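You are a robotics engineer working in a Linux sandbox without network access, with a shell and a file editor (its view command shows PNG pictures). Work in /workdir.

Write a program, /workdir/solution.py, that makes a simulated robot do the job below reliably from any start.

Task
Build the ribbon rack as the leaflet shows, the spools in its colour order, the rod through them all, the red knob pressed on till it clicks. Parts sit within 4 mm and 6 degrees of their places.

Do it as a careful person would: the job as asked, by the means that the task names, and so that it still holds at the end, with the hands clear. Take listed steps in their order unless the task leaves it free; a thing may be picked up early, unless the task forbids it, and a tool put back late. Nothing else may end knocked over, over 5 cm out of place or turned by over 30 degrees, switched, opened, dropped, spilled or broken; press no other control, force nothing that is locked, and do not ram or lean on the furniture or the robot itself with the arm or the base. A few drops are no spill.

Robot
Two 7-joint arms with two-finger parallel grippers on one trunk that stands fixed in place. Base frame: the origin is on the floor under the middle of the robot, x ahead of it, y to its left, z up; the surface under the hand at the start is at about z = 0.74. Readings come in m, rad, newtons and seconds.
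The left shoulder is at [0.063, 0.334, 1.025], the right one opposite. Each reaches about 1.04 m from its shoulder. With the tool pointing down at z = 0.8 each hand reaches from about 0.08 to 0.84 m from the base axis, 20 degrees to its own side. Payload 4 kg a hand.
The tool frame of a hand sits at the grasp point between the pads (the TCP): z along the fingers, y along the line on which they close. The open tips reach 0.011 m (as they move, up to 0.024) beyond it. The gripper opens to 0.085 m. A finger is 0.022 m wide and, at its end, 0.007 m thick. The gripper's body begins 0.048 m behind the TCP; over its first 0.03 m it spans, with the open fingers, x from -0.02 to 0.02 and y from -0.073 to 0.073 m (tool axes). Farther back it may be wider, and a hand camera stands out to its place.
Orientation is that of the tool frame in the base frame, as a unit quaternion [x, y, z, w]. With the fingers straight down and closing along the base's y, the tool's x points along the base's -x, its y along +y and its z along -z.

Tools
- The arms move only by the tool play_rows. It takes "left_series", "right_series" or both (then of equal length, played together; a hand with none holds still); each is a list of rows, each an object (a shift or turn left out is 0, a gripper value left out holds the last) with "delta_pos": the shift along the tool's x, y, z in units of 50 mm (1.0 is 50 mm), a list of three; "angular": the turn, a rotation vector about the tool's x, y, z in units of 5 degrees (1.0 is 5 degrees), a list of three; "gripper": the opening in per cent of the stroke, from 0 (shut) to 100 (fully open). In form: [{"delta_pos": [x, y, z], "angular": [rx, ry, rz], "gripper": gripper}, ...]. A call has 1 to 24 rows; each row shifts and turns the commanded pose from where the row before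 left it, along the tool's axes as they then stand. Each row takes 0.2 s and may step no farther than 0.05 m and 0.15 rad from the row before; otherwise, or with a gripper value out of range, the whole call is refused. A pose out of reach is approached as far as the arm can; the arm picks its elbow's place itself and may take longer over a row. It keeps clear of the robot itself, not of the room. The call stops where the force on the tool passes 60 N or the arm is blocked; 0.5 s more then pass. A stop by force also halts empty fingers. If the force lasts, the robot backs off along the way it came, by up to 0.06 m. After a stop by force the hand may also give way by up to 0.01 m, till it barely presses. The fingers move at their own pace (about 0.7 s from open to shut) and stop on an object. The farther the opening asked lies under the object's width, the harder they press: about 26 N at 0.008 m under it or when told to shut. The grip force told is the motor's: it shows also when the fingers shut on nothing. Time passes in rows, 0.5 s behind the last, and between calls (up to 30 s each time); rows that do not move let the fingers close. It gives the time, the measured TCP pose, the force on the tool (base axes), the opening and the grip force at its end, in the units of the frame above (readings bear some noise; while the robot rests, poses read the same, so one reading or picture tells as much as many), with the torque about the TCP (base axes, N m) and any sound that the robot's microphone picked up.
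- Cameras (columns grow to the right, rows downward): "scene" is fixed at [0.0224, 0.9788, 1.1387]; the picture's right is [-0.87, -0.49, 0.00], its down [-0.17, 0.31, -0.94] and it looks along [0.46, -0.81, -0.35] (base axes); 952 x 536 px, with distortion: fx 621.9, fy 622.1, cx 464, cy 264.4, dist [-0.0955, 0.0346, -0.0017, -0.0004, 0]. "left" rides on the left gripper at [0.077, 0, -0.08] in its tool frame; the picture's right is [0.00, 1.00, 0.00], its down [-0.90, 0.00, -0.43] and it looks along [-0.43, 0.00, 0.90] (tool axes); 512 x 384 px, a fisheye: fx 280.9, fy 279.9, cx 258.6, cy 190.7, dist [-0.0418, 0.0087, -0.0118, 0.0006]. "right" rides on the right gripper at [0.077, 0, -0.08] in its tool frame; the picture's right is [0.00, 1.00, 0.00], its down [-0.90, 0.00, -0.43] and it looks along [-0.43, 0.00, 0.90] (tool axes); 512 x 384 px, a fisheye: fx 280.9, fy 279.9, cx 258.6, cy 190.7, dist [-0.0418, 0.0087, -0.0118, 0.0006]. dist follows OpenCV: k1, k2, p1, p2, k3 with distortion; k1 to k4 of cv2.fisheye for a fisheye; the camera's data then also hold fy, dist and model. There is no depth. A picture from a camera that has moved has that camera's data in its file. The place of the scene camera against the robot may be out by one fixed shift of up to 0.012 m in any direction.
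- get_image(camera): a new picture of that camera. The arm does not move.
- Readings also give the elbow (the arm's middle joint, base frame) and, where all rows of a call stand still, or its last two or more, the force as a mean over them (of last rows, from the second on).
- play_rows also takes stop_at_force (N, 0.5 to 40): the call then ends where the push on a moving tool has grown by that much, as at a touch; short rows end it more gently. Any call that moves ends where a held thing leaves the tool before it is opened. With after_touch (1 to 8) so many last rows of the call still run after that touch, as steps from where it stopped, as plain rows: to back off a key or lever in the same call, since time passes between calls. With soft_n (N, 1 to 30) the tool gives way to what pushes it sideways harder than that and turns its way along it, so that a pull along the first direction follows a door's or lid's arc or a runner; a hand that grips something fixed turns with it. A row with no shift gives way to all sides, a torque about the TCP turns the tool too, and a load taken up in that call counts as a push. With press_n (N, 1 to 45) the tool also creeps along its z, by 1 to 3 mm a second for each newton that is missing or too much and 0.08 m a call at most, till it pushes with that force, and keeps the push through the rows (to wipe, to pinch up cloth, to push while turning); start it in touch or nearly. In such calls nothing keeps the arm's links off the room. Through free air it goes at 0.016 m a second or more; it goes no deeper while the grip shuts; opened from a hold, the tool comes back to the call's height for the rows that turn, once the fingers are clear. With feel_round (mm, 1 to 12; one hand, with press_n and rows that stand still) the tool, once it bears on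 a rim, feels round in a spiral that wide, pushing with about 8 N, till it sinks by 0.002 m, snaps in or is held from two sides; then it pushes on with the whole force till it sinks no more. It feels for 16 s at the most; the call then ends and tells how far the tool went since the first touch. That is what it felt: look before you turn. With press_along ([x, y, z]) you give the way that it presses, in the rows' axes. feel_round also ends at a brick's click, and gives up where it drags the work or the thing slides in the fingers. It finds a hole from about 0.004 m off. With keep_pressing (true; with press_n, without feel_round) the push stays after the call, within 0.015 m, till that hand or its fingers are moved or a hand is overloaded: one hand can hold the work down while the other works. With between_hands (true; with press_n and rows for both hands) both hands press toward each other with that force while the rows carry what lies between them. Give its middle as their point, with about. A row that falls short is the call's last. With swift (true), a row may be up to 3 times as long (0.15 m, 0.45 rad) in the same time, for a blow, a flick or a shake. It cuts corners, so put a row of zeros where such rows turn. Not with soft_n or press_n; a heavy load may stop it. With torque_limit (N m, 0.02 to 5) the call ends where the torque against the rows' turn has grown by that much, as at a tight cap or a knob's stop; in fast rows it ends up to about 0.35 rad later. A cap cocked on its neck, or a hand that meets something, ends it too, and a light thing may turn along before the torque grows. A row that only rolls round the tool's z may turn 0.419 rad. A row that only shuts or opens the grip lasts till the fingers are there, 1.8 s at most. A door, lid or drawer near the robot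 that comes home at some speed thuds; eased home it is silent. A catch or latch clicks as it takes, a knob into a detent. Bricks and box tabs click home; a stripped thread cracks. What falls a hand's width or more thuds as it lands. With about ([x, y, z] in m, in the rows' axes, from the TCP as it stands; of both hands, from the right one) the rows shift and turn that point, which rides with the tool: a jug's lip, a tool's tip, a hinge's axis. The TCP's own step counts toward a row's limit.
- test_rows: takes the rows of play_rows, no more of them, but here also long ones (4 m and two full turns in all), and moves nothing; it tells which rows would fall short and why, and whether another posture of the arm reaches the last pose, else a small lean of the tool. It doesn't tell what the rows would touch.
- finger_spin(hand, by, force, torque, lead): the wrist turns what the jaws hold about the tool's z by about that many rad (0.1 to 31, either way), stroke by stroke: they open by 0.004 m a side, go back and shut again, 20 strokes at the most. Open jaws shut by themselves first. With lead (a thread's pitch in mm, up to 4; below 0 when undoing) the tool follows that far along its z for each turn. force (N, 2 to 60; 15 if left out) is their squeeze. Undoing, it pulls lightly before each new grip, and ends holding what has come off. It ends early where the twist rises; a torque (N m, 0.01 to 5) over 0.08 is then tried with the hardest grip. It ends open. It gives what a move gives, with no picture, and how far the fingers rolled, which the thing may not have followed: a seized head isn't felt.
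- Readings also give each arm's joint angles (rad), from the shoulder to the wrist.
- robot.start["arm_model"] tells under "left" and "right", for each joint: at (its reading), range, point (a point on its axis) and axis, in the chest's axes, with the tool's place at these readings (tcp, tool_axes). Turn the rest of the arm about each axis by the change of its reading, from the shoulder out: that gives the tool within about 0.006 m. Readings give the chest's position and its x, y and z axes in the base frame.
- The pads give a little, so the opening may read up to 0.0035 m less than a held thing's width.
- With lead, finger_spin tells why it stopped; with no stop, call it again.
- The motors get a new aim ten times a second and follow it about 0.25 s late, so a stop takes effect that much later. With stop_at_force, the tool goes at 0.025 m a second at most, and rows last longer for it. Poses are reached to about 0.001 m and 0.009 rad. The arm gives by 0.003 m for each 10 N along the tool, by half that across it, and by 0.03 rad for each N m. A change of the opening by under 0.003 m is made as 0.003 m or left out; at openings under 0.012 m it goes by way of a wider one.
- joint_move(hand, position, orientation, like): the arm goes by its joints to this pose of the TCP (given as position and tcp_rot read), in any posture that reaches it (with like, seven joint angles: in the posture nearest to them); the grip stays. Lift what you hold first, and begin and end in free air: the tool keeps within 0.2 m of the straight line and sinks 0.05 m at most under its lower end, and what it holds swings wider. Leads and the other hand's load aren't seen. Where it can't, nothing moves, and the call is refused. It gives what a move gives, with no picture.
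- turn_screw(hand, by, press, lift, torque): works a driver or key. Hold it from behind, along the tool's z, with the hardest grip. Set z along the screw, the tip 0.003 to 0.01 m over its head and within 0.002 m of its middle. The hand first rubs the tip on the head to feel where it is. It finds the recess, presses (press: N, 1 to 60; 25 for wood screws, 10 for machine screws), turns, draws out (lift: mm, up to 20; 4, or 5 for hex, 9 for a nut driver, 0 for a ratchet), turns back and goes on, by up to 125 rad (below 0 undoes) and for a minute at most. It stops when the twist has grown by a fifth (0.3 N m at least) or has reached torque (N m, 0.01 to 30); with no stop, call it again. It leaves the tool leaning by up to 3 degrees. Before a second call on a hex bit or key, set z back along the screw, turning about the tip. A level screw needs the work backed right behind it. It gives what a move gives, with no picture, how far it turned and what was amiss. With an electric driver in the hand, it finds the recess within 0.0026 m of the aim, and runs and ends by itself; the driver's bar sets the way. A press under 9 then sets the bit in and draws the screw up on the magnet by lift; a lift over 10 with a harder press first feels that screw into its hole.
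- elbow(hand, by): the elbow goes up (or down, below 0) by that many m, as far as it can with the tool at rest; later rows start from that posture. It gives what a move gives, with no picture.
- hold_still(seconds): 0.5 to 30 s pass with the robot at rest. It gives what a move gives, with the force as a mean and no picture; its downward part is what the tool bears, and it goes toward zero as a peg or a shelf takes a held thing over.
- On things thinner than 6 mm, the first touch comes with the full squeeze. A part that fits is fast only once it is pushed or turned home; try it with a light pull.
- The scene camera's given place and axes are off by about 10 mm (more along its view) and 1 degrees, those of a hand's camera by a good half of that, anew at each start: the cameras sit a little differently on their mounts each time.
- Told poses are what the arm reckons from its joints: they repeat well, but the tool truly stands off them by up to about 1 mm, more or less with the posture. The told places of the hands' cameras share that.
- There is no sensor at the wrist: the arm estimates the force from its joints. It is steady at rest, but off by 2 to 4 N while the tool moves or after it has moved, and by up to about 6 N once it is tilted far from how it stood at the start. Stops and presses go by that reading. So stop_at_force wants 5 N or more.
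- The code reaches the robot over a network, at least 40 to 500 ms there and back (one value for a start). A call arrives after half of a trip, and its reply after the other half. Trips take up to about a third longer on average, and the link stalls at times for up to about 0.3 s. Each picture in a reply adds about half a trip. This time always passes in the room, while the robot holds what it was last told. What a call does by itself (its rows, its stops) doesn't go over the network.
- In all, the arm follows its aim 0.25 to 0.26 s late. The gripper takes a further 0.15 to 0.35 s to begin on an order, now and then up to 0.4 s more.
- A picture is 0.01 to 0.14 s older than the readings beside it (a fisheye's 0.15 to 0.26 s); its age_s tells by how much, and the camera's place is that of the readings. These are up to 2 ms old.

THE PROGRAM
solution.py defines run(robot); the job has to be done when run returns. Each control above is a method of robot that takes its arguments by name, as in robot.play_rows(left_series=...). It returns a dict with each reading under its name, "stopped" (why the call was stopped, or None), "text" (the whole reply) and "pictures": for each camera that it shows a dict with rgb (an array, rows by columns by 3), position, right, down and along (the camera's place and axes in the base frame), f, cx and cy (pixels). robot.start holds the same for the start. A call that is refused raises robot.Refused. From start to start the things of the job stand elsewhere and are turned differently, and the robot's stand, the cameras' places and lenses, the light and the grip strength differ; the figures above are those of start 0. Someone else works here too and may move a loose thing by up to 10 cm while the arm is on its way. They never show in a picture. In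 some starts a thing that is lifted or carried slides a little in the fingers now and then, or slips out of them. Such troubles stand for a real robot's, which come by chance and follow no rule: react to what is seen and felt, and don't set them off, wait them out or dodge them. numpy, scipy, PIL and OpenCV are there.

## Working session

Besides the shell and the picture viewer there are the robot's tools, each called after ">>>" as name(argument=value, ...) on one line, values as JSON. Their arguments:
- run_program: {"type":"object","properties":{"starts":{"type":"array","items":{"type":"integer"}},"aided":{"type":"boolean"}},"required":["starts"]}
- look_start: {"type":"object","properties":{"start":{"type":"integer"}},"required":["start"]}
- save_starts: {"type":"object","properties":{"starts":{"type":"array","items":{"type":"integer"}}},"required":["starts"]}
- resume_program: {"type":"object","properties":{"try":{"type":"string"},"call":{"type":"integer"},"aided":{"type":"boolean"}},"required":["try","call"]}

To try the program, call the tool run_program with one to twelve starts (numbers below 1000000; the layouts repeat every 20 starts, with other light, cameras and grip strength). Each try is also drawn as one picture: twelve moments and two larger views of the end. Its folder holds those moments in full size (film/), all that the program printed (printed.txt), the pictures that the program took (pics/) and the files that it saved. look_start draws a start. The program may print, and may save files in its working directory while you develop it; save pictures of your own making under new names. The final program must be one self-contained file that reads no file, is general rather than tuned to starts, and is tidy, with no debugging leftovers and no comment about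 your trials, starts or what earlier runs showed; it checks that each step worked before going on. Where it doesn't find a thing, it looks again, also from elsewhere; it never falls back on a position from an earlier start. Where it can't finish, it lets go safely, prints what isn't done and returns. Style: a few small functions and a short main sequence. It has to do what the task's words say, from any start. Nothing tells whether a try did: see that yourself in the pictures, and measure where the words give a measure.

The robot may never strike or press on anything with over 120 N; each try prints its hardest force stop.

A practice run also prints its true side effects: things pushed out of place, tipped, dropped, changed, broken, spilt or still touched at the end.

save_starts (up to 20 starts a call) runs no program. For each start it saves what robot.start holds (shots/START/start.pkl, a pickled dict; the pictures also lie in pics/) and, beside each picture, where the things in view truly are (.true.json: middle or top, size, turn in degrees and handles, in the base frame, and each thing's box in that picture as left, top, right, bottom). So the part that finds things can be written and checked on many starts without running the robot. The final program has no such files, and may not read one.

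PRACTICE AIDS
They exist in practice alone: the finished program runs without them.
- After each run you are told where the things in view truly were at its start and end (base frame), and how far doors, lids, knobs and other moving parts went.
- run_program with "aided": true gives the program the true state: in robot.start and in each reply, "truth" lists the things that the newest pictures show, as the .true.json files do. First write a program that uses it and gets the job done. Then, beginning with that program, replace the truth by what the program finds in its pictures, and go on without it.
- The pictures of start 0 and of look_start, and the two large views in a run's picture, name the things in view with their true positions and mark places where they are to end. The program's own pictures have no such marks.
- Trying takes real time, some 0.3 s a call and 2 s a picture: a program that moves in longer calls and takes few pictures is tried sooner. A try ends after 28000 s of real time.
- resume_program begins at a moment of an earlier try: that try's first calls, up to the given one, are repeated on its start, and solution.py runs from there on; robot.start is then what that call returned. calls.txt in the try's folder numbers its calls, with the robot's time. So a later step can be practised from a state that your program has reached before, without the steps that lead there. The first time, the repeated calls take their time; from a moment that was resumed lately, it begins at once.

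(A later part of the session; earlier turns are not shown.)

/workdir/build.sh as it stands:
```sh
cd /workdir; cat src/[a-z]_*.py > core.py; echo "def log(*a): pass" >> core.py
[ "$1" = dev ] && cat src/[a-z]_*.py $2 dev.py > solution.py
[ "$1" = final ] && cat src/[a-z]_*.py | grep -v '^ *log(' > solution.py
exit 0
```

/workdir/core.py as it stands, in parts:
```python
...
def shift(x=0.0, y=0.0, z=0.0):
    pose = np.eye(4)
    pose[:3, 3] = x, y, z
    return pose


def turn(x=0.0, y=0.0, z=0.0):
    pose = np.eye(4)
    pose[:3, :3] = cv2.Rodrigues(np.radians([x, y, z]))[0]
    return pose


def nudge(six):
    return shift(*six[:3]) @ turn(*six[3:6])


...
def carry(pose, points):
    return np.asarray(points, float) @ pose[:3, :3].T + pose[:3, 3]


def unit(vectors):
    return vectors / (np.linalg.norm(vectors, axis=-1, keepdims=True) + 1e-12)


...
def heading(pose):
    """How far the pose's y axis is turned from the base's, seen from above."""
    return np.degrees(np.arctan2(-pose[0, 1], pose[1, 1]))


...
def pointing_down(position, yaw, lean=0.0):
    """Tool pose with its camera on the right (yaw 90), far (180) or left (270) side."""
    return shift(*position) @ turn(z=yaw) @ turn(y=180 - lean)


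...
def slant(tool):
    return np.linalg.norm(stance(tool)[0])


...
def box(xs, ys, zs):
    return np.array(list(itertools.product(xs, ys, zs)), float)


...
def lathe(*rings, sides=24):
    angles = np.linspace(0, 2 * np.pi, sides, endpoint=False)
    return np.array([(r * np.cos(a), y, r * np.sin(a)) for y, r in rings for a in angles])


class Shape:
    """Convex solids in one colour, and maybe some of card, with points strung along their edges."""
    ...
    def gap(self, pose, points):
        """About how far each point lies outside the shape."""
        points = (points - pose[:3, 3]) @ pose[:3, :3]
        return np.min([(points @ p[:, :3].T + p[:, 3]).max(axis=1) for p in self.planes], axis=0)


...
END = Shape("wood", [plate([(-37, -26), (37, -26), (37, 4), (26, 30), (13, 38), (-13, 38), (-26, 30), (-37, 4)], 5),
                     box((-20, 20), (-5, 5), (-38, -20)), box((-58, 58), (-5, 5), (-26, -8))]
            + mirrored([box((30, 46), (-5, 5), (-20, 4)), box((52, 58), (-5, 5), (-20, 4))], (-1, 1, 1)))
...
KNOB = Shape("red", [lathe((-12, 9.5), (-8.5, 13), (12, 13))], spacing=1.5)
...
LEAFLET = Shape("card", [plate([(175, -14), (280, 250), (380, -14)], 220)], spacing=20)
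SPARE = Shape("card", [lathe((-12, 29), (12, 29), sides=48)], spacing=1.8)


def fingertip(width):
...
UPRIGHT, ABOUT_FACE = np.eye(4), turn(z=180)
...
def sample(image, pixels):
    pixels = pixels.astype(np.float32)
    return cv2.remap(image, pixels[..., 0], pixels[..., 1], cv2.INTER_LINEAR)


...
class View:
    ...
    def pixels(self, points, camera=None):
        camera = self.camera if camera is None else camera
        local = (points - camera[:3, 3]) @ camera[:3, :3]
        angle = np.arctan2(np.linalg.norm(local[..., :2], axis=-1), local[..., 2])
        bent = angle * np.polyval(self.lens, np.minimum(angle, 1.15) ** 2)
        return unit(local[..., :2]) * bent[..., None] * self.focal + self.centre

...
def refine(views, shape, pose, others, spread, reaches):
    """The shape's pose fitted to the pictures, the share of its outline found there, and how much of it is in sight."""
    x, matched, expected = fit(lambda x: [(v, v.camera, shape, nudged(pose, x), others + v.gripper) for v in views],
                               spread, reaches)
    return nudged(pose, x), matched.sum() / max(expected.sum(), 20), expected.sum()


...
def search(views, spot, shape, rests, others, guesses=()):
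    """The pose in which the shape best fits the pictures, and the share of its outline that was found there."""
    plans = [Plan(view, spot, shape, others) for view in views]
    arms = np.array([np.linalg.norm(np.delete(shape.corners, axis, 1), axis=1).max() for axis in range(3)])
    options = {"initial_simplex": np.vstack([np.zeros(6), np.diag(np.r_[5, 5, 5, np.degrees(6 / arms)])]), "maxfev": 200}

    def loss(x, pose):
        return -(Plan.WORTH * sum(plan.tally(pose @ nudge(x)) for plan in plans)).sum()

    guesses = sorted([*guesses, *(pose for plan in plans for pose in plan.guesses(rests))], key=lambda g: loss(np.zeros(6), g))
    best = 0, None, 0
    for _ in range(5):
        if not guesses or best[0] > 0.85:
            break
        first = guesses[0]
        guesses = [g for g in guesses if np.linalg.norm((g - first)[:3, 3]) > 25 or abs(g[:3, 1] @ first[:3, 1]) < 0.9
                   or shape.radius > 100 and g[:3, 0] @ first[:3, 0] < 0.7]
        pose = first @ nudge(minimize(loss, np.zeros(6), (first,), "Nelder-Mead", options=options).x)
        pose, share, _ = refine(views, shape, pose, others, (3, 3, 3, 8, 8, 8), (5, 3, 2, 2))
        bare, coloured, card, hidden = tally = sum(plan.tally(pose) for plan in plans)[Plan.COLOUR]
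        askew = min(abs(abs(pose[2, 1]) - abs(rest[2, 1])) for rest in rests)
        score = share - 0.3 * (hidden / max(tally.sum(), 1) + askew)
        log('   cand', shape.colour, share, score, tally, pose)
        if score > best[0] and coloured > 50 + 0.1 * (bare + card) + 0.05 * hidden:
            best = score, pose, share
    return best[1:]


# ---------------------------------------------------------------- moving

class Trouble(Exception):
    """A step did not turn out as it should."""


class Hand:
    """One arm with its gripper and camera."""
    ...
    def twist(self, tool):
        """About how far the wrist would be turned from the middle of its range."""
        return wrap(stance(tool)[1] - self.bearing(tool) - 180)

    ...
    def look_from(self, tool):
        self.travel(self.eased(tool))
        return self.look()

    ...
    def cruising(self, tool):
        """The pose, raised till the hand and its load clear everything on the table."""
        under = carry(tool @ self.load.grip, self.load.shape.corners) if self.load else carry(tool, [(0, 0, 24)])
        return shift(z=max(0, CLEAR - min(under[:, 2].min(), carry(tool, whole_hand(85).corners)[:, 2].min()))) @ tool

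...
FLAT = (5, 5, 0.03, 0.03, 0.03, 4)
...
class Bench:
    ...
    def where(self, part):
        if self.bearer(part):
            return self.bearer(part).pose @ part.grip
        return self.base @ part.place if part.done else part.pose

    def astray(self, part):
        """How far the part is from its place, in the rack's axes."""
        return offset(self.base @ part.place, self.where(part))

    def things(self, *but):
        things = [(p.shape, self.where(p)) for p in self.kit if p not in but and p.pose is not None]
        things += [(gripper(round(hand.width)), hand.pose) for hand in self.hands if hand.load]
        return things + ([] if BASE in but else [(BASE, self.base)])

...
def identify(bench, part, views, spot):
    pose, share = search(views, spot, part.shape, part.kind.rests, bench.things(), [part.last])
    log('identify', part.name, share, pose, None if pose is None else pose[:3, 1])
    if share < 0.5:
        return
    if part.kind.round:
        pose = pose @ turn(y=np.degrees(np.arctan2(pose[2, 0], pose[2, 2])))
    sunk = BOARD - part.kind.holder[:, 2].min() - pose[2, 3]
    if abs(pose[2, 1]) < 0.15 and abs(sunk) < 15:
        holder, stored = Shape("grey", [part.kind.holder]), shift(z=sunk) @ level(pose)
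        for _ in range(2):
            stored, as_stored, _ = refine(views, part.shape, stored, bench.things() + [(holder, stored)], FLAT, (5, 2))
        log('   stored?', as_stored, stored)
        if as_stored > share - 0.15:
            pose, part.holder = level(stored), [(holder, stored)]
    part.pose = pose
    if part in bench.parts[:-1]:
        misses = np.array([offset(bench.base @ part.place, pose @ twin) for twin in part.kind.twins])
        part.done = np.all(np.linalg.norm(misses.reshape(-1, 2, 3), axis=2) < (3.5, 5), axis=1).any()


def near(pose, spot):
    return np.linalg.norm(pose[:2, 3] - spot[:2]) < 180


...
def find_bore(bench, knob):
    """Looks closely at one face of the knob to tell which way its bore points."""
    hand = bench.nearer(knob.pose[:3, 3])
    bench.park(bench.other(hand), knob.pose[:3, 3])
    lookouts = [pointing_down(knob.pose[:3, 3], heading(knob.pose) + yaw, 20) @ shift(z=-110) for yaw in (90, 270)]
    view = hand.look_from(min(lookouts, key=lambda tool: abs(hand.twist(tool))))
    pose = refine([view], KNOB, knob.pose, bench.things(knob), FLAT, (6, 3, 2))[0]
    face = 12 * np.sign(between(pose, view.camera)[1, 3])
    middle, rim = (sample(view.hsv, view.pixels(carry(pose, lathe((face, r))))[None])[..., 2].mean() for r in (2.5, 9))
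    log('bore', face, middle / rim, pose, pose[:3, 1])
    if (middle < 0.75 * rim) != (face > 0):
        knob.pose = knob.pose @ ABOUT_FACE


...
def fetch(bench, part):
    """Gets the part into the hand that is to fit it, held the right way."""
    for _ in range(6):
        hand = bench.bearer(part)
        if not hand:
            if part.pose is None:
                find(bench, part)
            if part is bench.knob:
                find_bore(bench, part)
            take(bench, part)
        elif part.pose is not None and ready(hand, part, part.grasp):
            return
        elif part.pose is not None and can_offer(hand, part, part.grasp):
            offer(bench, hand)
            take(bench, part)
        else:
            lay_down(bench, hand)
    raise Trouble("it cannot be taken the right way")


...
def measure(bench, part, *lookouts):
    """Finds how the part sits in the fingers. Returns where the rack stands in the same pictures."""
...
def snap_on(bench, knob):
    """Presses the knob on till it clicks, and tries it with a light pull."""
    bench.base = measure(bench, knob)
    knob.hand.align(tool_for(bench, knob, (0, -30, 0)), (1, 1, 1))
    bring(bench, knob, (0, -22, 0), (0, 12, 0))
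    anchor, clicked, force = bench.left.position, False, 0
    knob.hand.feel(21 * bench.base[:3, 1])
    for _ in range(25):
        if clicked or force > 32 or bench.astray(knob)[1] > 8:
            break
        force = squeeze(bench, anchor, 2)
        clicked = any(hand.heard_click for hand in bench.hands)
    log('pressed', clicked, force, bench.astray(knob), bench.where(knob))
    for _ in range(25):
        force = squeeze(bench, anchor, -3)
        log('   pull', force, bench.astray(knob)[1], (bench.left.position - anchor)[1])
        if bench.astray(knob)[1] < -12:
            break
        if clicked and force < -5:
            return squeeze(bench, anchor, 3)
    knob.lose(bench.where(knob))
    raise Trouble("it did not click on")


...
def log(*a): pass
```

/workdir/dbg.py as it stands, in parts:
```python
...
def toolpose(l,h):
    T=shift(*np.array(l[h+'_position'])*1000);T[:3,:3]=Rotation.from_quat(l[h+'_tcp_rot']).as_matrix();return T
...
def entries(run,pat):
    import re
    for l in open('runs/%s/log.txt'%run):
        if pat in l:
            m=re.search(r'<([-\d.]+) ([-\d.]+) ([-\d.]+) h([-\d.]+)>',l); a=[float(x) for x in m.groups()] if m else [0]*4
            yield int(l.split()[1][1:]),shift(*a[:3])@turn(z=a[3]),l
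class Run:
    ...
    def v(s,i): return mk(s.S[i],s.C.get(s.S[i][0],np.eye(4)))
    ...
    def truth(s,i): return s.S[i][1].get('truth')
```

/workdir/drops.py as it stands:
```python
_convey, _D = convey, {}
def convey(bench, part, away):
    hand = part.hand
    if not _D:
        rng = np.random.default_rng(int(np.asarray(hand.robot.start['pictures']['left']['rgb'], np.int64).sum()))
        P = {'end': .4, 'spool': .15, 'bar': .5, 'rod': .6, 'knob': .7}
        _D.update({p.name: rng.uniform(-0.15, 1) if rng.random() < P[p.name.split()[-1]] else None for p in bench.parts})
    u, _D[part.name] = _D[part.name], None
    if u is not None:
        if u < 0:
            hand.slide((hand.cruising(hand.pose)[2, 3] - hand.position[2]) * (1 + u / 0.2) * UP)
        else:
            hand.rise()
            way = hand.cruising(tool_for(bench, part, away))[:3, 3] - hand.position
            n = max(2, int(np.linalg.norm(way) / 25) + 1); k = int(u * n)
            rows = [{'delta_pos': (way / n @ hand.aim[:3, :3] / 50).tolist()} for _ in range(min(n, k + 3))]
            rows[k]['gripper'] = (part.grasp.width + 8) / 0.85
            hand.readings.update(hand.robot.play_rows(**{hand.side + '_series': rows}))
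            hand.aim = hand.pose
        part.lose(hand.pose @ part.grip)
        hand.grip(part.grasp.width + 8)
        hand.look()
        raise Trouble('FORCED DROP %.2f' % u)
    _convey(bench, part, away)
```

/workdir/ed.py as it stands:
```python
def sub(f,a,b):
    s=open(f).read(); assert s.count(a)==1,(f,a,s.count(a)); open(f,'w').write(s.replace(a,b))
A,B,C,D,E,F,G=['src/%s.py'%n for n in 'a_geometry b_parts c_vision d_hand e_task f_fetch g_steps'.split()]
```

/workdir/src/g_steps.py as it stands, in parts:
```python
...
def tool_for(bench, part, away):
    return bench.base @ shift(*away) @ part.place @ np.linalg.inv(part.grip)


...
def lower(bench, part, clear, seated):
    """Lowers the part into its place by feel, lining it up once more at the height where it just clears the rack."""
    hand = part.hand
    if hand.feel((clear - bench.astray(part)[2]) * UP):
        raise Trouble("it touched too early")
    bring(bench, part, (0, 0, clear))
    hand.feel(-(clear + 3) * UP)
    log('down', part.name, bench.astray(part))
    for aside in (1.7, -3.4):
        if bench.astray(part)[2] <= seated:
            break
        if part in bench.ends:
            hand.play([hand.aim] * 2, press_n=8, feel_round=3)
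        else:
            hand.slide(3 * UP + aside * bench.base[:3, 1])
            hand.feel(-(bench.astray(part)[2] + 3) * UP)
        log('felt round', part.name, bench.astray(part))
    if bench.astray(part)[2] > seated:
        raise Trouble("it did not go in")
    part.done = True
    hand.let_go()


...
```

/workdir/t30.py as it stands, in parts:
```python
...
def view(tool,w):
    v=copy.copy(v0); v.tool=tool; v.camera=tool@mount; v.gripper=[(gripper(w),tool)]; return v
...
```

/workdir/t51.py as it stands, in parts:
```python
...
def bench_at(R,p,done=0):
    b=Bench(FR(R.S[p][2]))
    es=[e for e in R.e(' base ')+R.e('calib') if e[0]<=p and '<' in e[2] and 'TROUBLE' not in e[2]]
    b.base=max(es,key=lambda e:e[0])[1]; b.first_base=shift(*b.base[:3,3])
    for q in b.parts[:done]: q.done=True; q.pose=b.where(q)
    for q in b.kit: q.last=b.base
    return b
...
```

View /workdir/v/m.png

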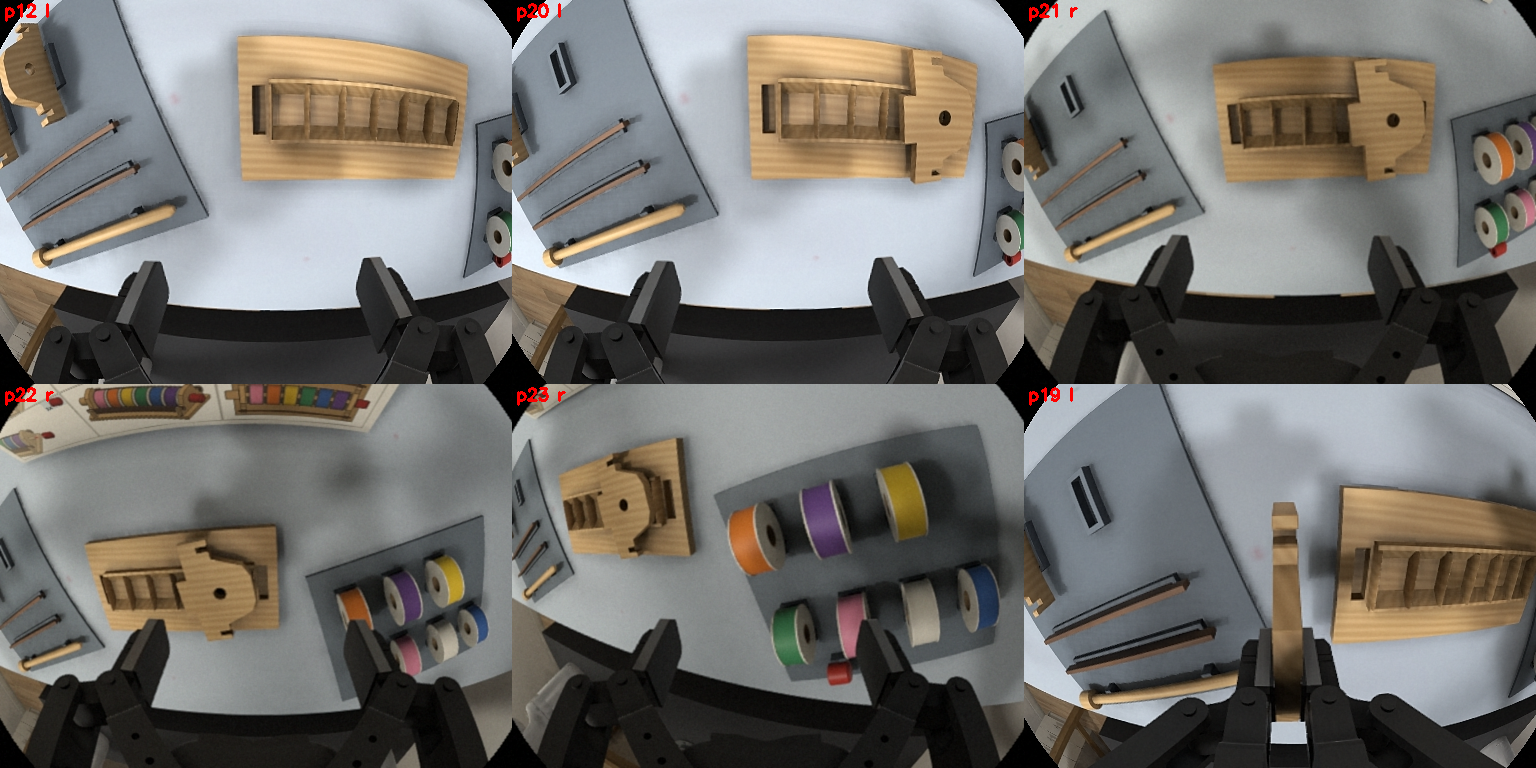

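```bash
cd /workdir && cp -r src src_028 && python - <<'E'
from ed import *
sub(E,'''    if part.kind.round:
        pose = pose @ turn(y=np.degrees(np.arctan2(pose[2, 0], pose[2, 2])))
''','''    if part is bench.knob:
        pose, share = lay_flat(views, pose, share, bench.things())
    if part.kind.round:
        pose = pose @ turn(y=np.degrees(np.arctan2(pose[2, 0], pose[2, 2])))
''')
sub(C,'''    return best[1:]
''','''    return best[1:]


def lay_flat(views, pose, share, others):
    """The knob's outline says little about its tilt: prefers a pose in which it lies or stands flat."""
    flats = [refine(views, KNOB, shift(*pose[:3, 3]) @ rest, others, (3, 3, 3, 0.03, 0.03, 10), (5, 3, 2, 2))[:2]
             for rest in [turn(z=yaw) for yaw in range(0, 360, 30)] + [turn(x=90), turn(x=-90)]]
    flat = max(flats, key=lambda found: found[1])
    return flat if flat[1] > share - 0.15 else (pose, share)
''')
E
sh build.sh; OMP_NUM_THREADS=1 python t51.py | sed 's/array//g; s/np.float64//g'
```

```text
019_start34 169 tilt 88 yaw 179.0 (([-0.26, -0.73, -0.59]), ([ 0.15,  0.99, -0.  ]), (0.84), False) 2.3s
020_start39 201 tilt 0 yaw -105.0 (([ 0.94,  0.24, -1.59]), ([-0., -0.,  1.]), (0.9), False) 2.0s
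020_start45 118 tilt 90 yaw -137.0 (([-1.27,  0.31,  2.1 ]), ([ 0.68, -0.74,  0.  ]), (0.96), False) 1.7s
028_start62 107 tilt 90 yaw 23.0 (([ 0.75, -0.41, -0.15]), ([-0.4 ,  0.92,  0.  ]), (0.93), False) 2.5s
028_start62 116 tilt 90 yaw -1.0 (([ 1.11, -0.73,  1.73]), ([-0.01,  1.  , -0.  ]), (0.93), False) 2.6s
028_start62 125 tilt 90 yaw -64.0 (([0.56, 0.23, 0.4 ]), ([0.89, 0.45, 0.  ]), (0.94), False) 2.1s
028_start62 133 tilt 90 yaw -179.0 (([0.7 , 0.59, 0.72]), ([ 0.01, -1.  , -0.  ]), (0.99), False) 1.5s
028_start64 113 tilt 0 yaw -81.0 (([-1.03,  0.28,  1.35]), ([-0.,  0., -1.]), (0.73), False) 3.3s
028_start64 120 tilt 0 yaw -81.0 None 2.4s
028_start64 123 tilt 0 yaw -81.0 (([-1.42,  0.17, -2.06]), ([-0., -0.,  1.]), (0.79), False) 3.2s
028_start64 129 tilt 0 yaw -81.0 (([-1.07,  0.03, -1.73]), ([ 0., -0.,  1.]), (0.63), False) 3.2s
028_start64 132 tilt 0 yaw -81.0 (([-1.1 ,  0.28, -2.05]), ([ 0., -0.,  1.]), (0.7), False) 2.9s
028_start64 138 tilt 0 yaw -107.0 (([-1.46,  0.4 , -1.48]), ([0., 0., 1.]), (0.79), False) 2.8s
028_start64 149 tilt 0 yaw 132.0 (([-0.81,  0.98, -1.63]), ([ 0., -0.,  1.]), (0.82), False) 1.8s
```

```bash
cd /workdir && grep -a -h " bore " runs/01[4-9]*/log.txt runs/02*/log.txt | awk '{print $5}' | sort -n | tr '\n' ' '; cat > t53.py <<'E'
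from t51 import *
for run in ['014_start1','015_start10','015_start14','019_start32','028_start56']:
    R=Run(run); out=[]
    for p in range(len(R.S)):
        T=[t for t in (R.truth(p) or []) if t['name']=='rack end' and 45<t['tilt']<135 and t['centre'][2]>.76 and t['centre'][1]<.29]
        if T and abs(slant(toolpose(R.S[p][2],R.S[p][0]))-15)<6: out.append(p)
    print(run,out)
E
OMP_NUM_THREADS=1 python t53.py
```

```text
0.15 0.22 0.23 0.27 0.29 0.32 0.33 0.33 0.38 0.38 0.39 0.40 0.40 0.40 0.42 0.42 0.42 0.42 0.44 0.45 0.46 0.48 0.48 0.48 0.50 0.50 0.50 0.50 0.51 0.51 0.51 0.54 0.57 0.57 0.57 0.59 0.59 0.62 0.63 0.65 0.95 0.96 0.97 0.98 0.98 1.01 1.04 1.06 1.10 1.11 1.12 1.19 014_start1 [49, 50, 52, 53]
015_start10 [49, 50, 52, 53]
015_start14 [52, 53, 55, 56]
019_start32 [132, 147]
028_start56 [23, 24, 25, 26, 29, 31, 32, 35, 38, 41, 44, 47, 50, 52, 53, 56, 59, 61, 62, 65, 68, 69, 72, 73, 74, 75, 78, 81, 82, 83, 86, 89, 92, 93, 94, 95, 98, 101, 104, 107, 109, 110, 113, 116, 119, 122, 123, 126, 129, 130, 131, 132, 135, 138, 141, 144, 147, 148, 149, 150, 153, 156, 159, 161, 162, 163, 166, 167, 168, 169, 172, 173, 174, 175, 178, 179, 180, 181, 184, 187, 190, 193, 196, 199, 202]
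```

```bash
cd /workdir && python - <<'E'
from ed import *
s=open(C).read()
s+='''

def search_by_shading(views, base):
    """Finds an end that lies on the base, wood on wood, by its dark hole and the shading along its edges."""
    def brightness(points):
        return np.log([sample(view.hsv, view.pixels(points))[..., 2] + 1 for view in views])

    spots = carry(base, box(range(-60, 61, 3), range(-111, 112, 3), range(10, 32, 3)))
    hole, face = (brightness(spots[:, None] + lathe((0, radius), sides=10)[:, [0, 2, 1]]) for radius in (3, 11))
    contrast = np.median(face.min(axis=2) - hole.mean(axis=2), axis=0)
    outward = unit(sum(END.sides) * (1, 0, 1))
    rim = (END.points[:, 1] > 4.9) & (END.gap(UPRIGHT, END.points + 2 * outward) > 1)
    pairs = np.array([END.points[rim] + side * outward[rim] for side in (-1.5, 1.5)])

    def loss(x, pose):
        return -abs(np.diff(brightness(carry(pose @ nudge(x), pairs)), axis=1)).clip(0, 0.3).mean()

    guesses = [shift(*spots[contrast.argmax()]) @ turn(*tilt) @ turn(z=yaw) @ turn(x=90) @ shift(0, -5, -3.5)
               for tilt in box((-15, 0, 15), (-15, 0, 15), (0,)) for yaw in range(0, 360, 3)]
    pose = min(guesses, key=functools.partial(loss, np.zeros(6)))
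    best = minimize(loss, np.zeros(6), (pose,), "Nelder-Mead", options={"initial_simplex": 2 * np.eye(7, 6)})
    log('shading', contrast.max(), best.fun, pose @ nudge(best.x))
    return pose @ nudge(best.x) if contrast.max() > 0.3 and best.fun < -0.1 else None
'''
open(C,'w').write(s)
E
sh build.sh; cat > t54.py <<'E'
from t51 import *
core.log=lambda *a: print('   ',*[('%.2f'%x) for x in a[1:3]],end=' ') if a[0]=='shading' else None
def go(run,ps):
    R=Run(run); p=ps[-1]; b=bench_at(R,p); views=[R.v(i) for i in ps]
    t0=time.process_time(); pose=search_by_shading(views,b.base)
    T=[t for i in ps for t in R.truth(i) if t['name']=='rack end' and 45<t['tilt']<135]
    print(run,ps,[(t['yaw'],t['tilt']) for t in T[:1]],None if pose is None else (pose[:3,3]-(np.array(T[0]['centre'])*1000 if T else 0),pose[:3,1],round(np.degrees(np.arctan2(pose[1,2],pose[0,2])))),'%.1f'%(time.process_time()-t0))
for run in ['014_start1','015_start10','015_start14','019_start32']:
    R=Run(run)
    ps=[p for p in range(len(R.S)) if any(t['name']=='rack end' and 45<t['tilt']<135 and t['centre'][2]>.76 and t['centre'][1]<.29 for t in R.truth(p) or [])]
    for k in (1,4): go(run,ps[k:k+3])
for p in (23,26,29,32,35,38,41): go('028_start56',[p-2,p-1,p])
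for run in ['028_start56','028_start53','028_start64','028_start62']:
    go(run,[1,2,3]); go(run,[7,9,10])
go('028_start64',[111,112,113])
E
OMP_NUM_THREADS=1 python t54.py | sed 's/array//g; s/np.float64//g'
```

```text
    1.80 -0.21 014_start1 [19, 20, 21] [(-129.0, 90)] (([-0.62,  0.51,  0.94]), ([-0.01, -0.01,  1.  ]), -92) 0.9
    1.27 -0.20 014_start1 [22, 23, 24] [(-129.0, 90)] (([-0.33,  1.58,  0.74]), ([-0.01,  0.02,  1.  ]), -92) 1.0
    2.27 -0.22 015_start10 [19, 20, 21] [(-144.0, 90)] (([-0.44, -1.43,  1.39]), ([-0.03, -0.03,  1.  ]), -85) 1.2
    1.17 -0.22 015_start10 [22, 23, 24] [(-144.0, 90)] (([ 0.06, -0.27,  1.04]), ([-0.  ,  0.03,  1.  ]), -85) 1.1
    1.65 -0.20 015_start14 [19, 20, 21] [(-134.0, 90)] (([-0.53, -1.65,  0.88]), ([-0.01,  0.01,  1.  ]), -99) 1.1
    1.14 -0.20 015_start14 [22, 23, 24] [(-134.0, 90)] (([-0.26, -1.75, -0.13]), ([-0.01,  0.03,  1.  ]), -99) 1.0
    0.38 -0.14 019_start32 [125, 126, 127] [(1.0, 90)] (([ 65.07, 192.86,  -6.31]), ([0.  , 0.39, 0.92]), 135) 1.1
    0.11 -0.14 019_start32 [128, 129, 130] [(1.0, 90)] None 1.1
    1.67 -0.21 028_start56 [21, 22, 23] [(-103.0, 90)] (([-0.26, -0.93,  0.87]), ([-0.  , -0.01,  1.  ]), -80) 1.2
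    1.71 -0.18 028_start56 [24, 25, 26] [(-103.0, 90)] (([0.74, 0.24, 0.83]), ([-0.,  0.,  1.]), -80) 1.1
    1.61 -0.22 028_start56 [27, 28, 29] [(-103.0, 90)] (([-0.19, -0.76,  0.63]), ([-0.01,  0.01,  1.  ]), -80) 1.1
    0.28 -0.09 028_start56 [30, 31, 32] [(-103.0, 90)] None 1.1
    0.99 -0.18 028_start56 [33, 34, 35] [(-103.0, 90)] (([-0.01, -0.89,  0.46]), ([0.  , 0.01, 1.  ]), -79) 1.2
    1.41 -0.20 028_start56 [36, 37, 38] [(-103.0, 90)] (([-0.22, -1.06,  0.38]), ([ 0.  , -0.03,  1.  ]), -79) 1.2
    1.02 -0.17 028_start56 [39, 40, 41] [(-103.0, 90)] (([-0.  , -0.46, -0.19]), ([ 0.01, -0.02,  1.  ]), -79) 1.0Traceback (most recent call last):
  File "/workdir/t54.py", line 14, in <module>
    go(run,[1,2,3]); go(run,[7,9,10])
    ~~^^^^^^^^^^^^^
  File "/workdir/t54.py", line 4, in go
    R=Run(run); p=ps[-1]; b=bench_at(R,p); views=[R.v(i) for i in ps]
                            ~~~~~~~~^^^^^
  File "/workdir/t51.py", line 8, in bench_at
    b.base=max(es,key=lambda e:e[0])[1]; b.first_base=shift(*b.base[:3,3])
           ~~~^^^^^^^^^^^^^^^^^^^^^^
ValueError: max() iterable argument is empty
```

```bash
cd /workdir && sed -i 's/contrast.max() > 0.3 and best.fun < -0.1 /contrast.max() > 0.6 and best.fun < -0.16 /' src/c_vision.py && sh build.sh && python - <<'E' > t55.py
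s=open('t54.py').read()
print(s[:s.index("for run in ['014")])
print("""for run in ['028_start56','028_start53','028_start64','028_start62','028_start60','028_start67']:
    go(run,[7,9,10])
go('028_start64',[111,112,113]);go('028_start62',[105,106,107])""")
E
OMP_NUM_THREADS=1 python t55.py | sed 's/array//g; s/np.float64//g'
```

```text
    0.12 -0.13 028_start56 [7, 9, 10] [] None 1.1
    0.18 -0.13 028_start53 [7, 9, 10] [] None 1.2
    0.13 -0.10 028_start64 [7, 9, 10] [] None 1.1
    0.12 -0.11 028_start62 [7, 9, 10] [] None 1.1
    0.15 -0.13 028_start60 [7, 9, 10] [] None 1.1
    0.32 -0.13 028_start67 [7, 9, 10] [] None 1.1
    0.52 -0.09 028_start64 [111, 112, 113] [] None 1.1
    0.23 -0.10 028_start62 [105, 106, 107] [] None 1.0
```

```bash
cd /workdir && python - <<'E'
from ed import *
sub(E,'''    pose, share = search(views, spot, part.shape, part.kind.rests, bench.things(), [part.last])
    log('identify', part.name, share, pose, None if pose is None else pose[:3, 1])
    if share < 0.5:
        return
    if part is bench.knob:
        pose, share = lay_flat(views, pose, share, bench.things())
''','''    """Sets the part's pose if the pictures show it, and notes whether it is in its holder or in its place."""
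    if part in bench.ends and near(bench.base, spot):
        part.pose = search_by_shading(views, bench.base)
        if part.pose is not None:
            return
    pose, share = search(views, spot, part.shape, part.kind.rests, bench.things(), [part.last])
    if part is bench.knob and share:
        pose, share = lay_flat(views, pose, share, bench.things())
    log('identify', part.name, share, pose, None if pose is None else pose[:3, 1])
    if share < 0.5:
        return
''')
sub(E,'''    lookouts = [pointing_down(knob.pose[:3, 3], heading(knob.pose) + yaw, 20) @ shift(z=-110) for yaw in (90, 270)]
    view = hand.look_from(min(lookouts, key=lambda tool: abs(hand.twist(tool))))
''','''
    def awkward(tool):
        line_of_sight = np.linspace(knob.pose[:3, 3], carry(tool, LENS), 40)
        blocked = any(shape.gap(pose, line_of_sight).min() < 3 for shape, pose in bench.things(knob))
        return abs(hand.twist(tool)) + 130 * blocked

    lookouts = [pointing_down(knob.pose[:3, 3], heading(knob.pose) + yaw, 20) @ shift(z=-110) for yaw in (90, 270)]
    view = hand.look_from(min(lookouts, key=awkward))
''')
sub(E,"0.75 * rim","0.8 * rim")
sub(B,'''SPARE = Shape("card", [lathe((-12, 29), (12, 29), sides=48)], spacing=1.8)
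''','''SPARE = Shape("card", [lathe((-12, 29), (12, 29), sides=48)], spacing=1.8)
LENS = (77, 0, -80)
''')
sub(G,'''        if clicked or force > 32 or bench.astray(knob)[1] > 8:
''','''        depth = bench.astray(knob)[1]
        if clicked or depth > 8 or force > (32 if depth > -7 else 11):
''')
sub(G,"bench.astray(knob)[1] < -12","bench.astray(knob)[1] < -17")
E
sh build.sh; cat > t56.py <<'E'
from t51 import *
import glob,inspect as ins
src=ins.getsource(core.measure)
def go(run,p,spread):
    R=Run(run); b=bench_at(R,p,11); k=b.knob; h=b.right; h.load=k; k.grasp=min(k.kind.holds,key=lambda g:abs(slant(g.pose)-slant(h.pose))); k.grip=np.linalg.inv(k.grasp.pose); k.pose=b.where(k)
    h.look=lambda: R.v(p)
    exec(src.replace('*FLAT]',spread+']'),core.__dict__)
    out=[]; core.log=lambda *a: out.append((a[3],a[4][1:3].sum(),a[5][1:3].sum()))
    try: core.measure(b,k)
    except Trouble as e: print(e)
    return out[0]
for d in sorted(glob.glob('runs/028*')):
    run=d[5:]
    for p,_,l in entries(run,'measure knob'):
        print(run,p,*[x for s in ('*FLAT','2,2,.03,.03,.03,0.7','1,1,.03,.03,.03,0.3') for x in go(run,p,s)])
E
OMP_NUM_THREADS=1 python t56.py
```

```text
028_start1020 112 [-0.43 -0.82  0.05] 55 63 [-0.43 -0.82  0.03] 55 63 [-0.26 -0.82  0.01] 57 61
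028_start53 100 [ 0.47 -1.03 -0.06] 51 63 [ 0.42 -1.02 -0.03] 52 63 [ 0.34 -1.    0.  ] 51 64
028_start59 97 [ 0.78 -0.97 -0.07] 42 60 [ 0.67 -0.95 -0.01] 42 60 [ 0.51 -0.92  0.04] 43 60
028_start60 110 [-0.9  -0.89 -0.03] 41 56 [-0.85 -0.91 -0.06] 41 56 [-0.77 -0.9  -0.08] 41 56
028_start61 99 [ 0.75 -0.61  0.2 ] 42 56 [ 0.78 -0.62  0.18] 42 56 [ 0.76 -0.61  0.16] 41 56
028_start62 111 [ 0.48 -0.44  0.04] 54 60 [ 0.45 -0.44  0.05] 54 60 [ 0.42 -0.44  0.05] 53 60
028_start62 120 [-0.75 -0.17  0.26] 53 60 [-0.61 -0.16  0.2 ] 55 60 [-0.36 -0.15  0.05] 53 59
028_start62 129 [ 0.05  0.82 -0.07] 34 62 [-0.33  0.44  0.18] 38 63 [-0.09  0.56  0.04] 38 63
028_start63 124 [ 1.12 -0.73  0.24] 45 57 [ 1.15 -0.73  0.21] 46 58 [ 1.12 -0.73  0.2 ] 49 59
028_start64 144 [ 0.82  0.59 -3.12] 22 52 [-3.51  0.92 -0.59] 23 55 [-3.39  0.92 -0.51] 21 55
028_start64 155 [-0.49 -0.31  0.06] 46 57 [-0.42 -0.31  0.04] 47 57 [-0.33 -0.31 -0.  ] 48 57
028_start65 100 [ 0.58 -0.59  0.01] 55 62 [ 0.52 -0.58  0.04] 56 62 [ 0.43 -0.56  0.05] 55 61
028_start66 112 [-0.1  -0.03  0.03] 37 47 [-0.1  -0.02  0.03] 36 47 [-0.06 -0.03  0.01] 37 47
028_start67 104 [ 0.   -0.36 -0.01] 41 58 [ 0.03 -0.35 -0.02] 41 58 [ 0.04 -0.35 -0.02] 41 58
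```

```bash
cd /workdir && sed -i 's/tries=6/tries=8/' src/g_steps.py && python - <<'E'
s=open('drops.py').read()
s=s.replace("{'end': .4, 'spool': .15, 'bar': .5, 'rod': .6, 'knob': .7}","{'end': .55, 'spool': 0, 'bar': 0.1, 'rod': 0.1, 'knob': 1}")
s=s.replace("rng.uniform(-0.15, 1)","rng.uniform(0.55, 1)")
s=s.replace("hand.cruising(tool_for(bench, part, away))","hand.cruising(tool_for(bench, part, (0, 0, 55) if part in bench.ends else away))")
s=s.replace("            n = max(2,","            if part in bench.ends:\n                _convey(bench, part, away); way = tool_for(bench, part, (0, 0, 55))[:3, 3] - hand.position; u = (u - 0.55) / 0.45\n            n = max(2,")
open('drops2.py','w').write(s)
E
sh build.sh dev drops2.py && python -c "import solution"
```

```text
(no output)
```

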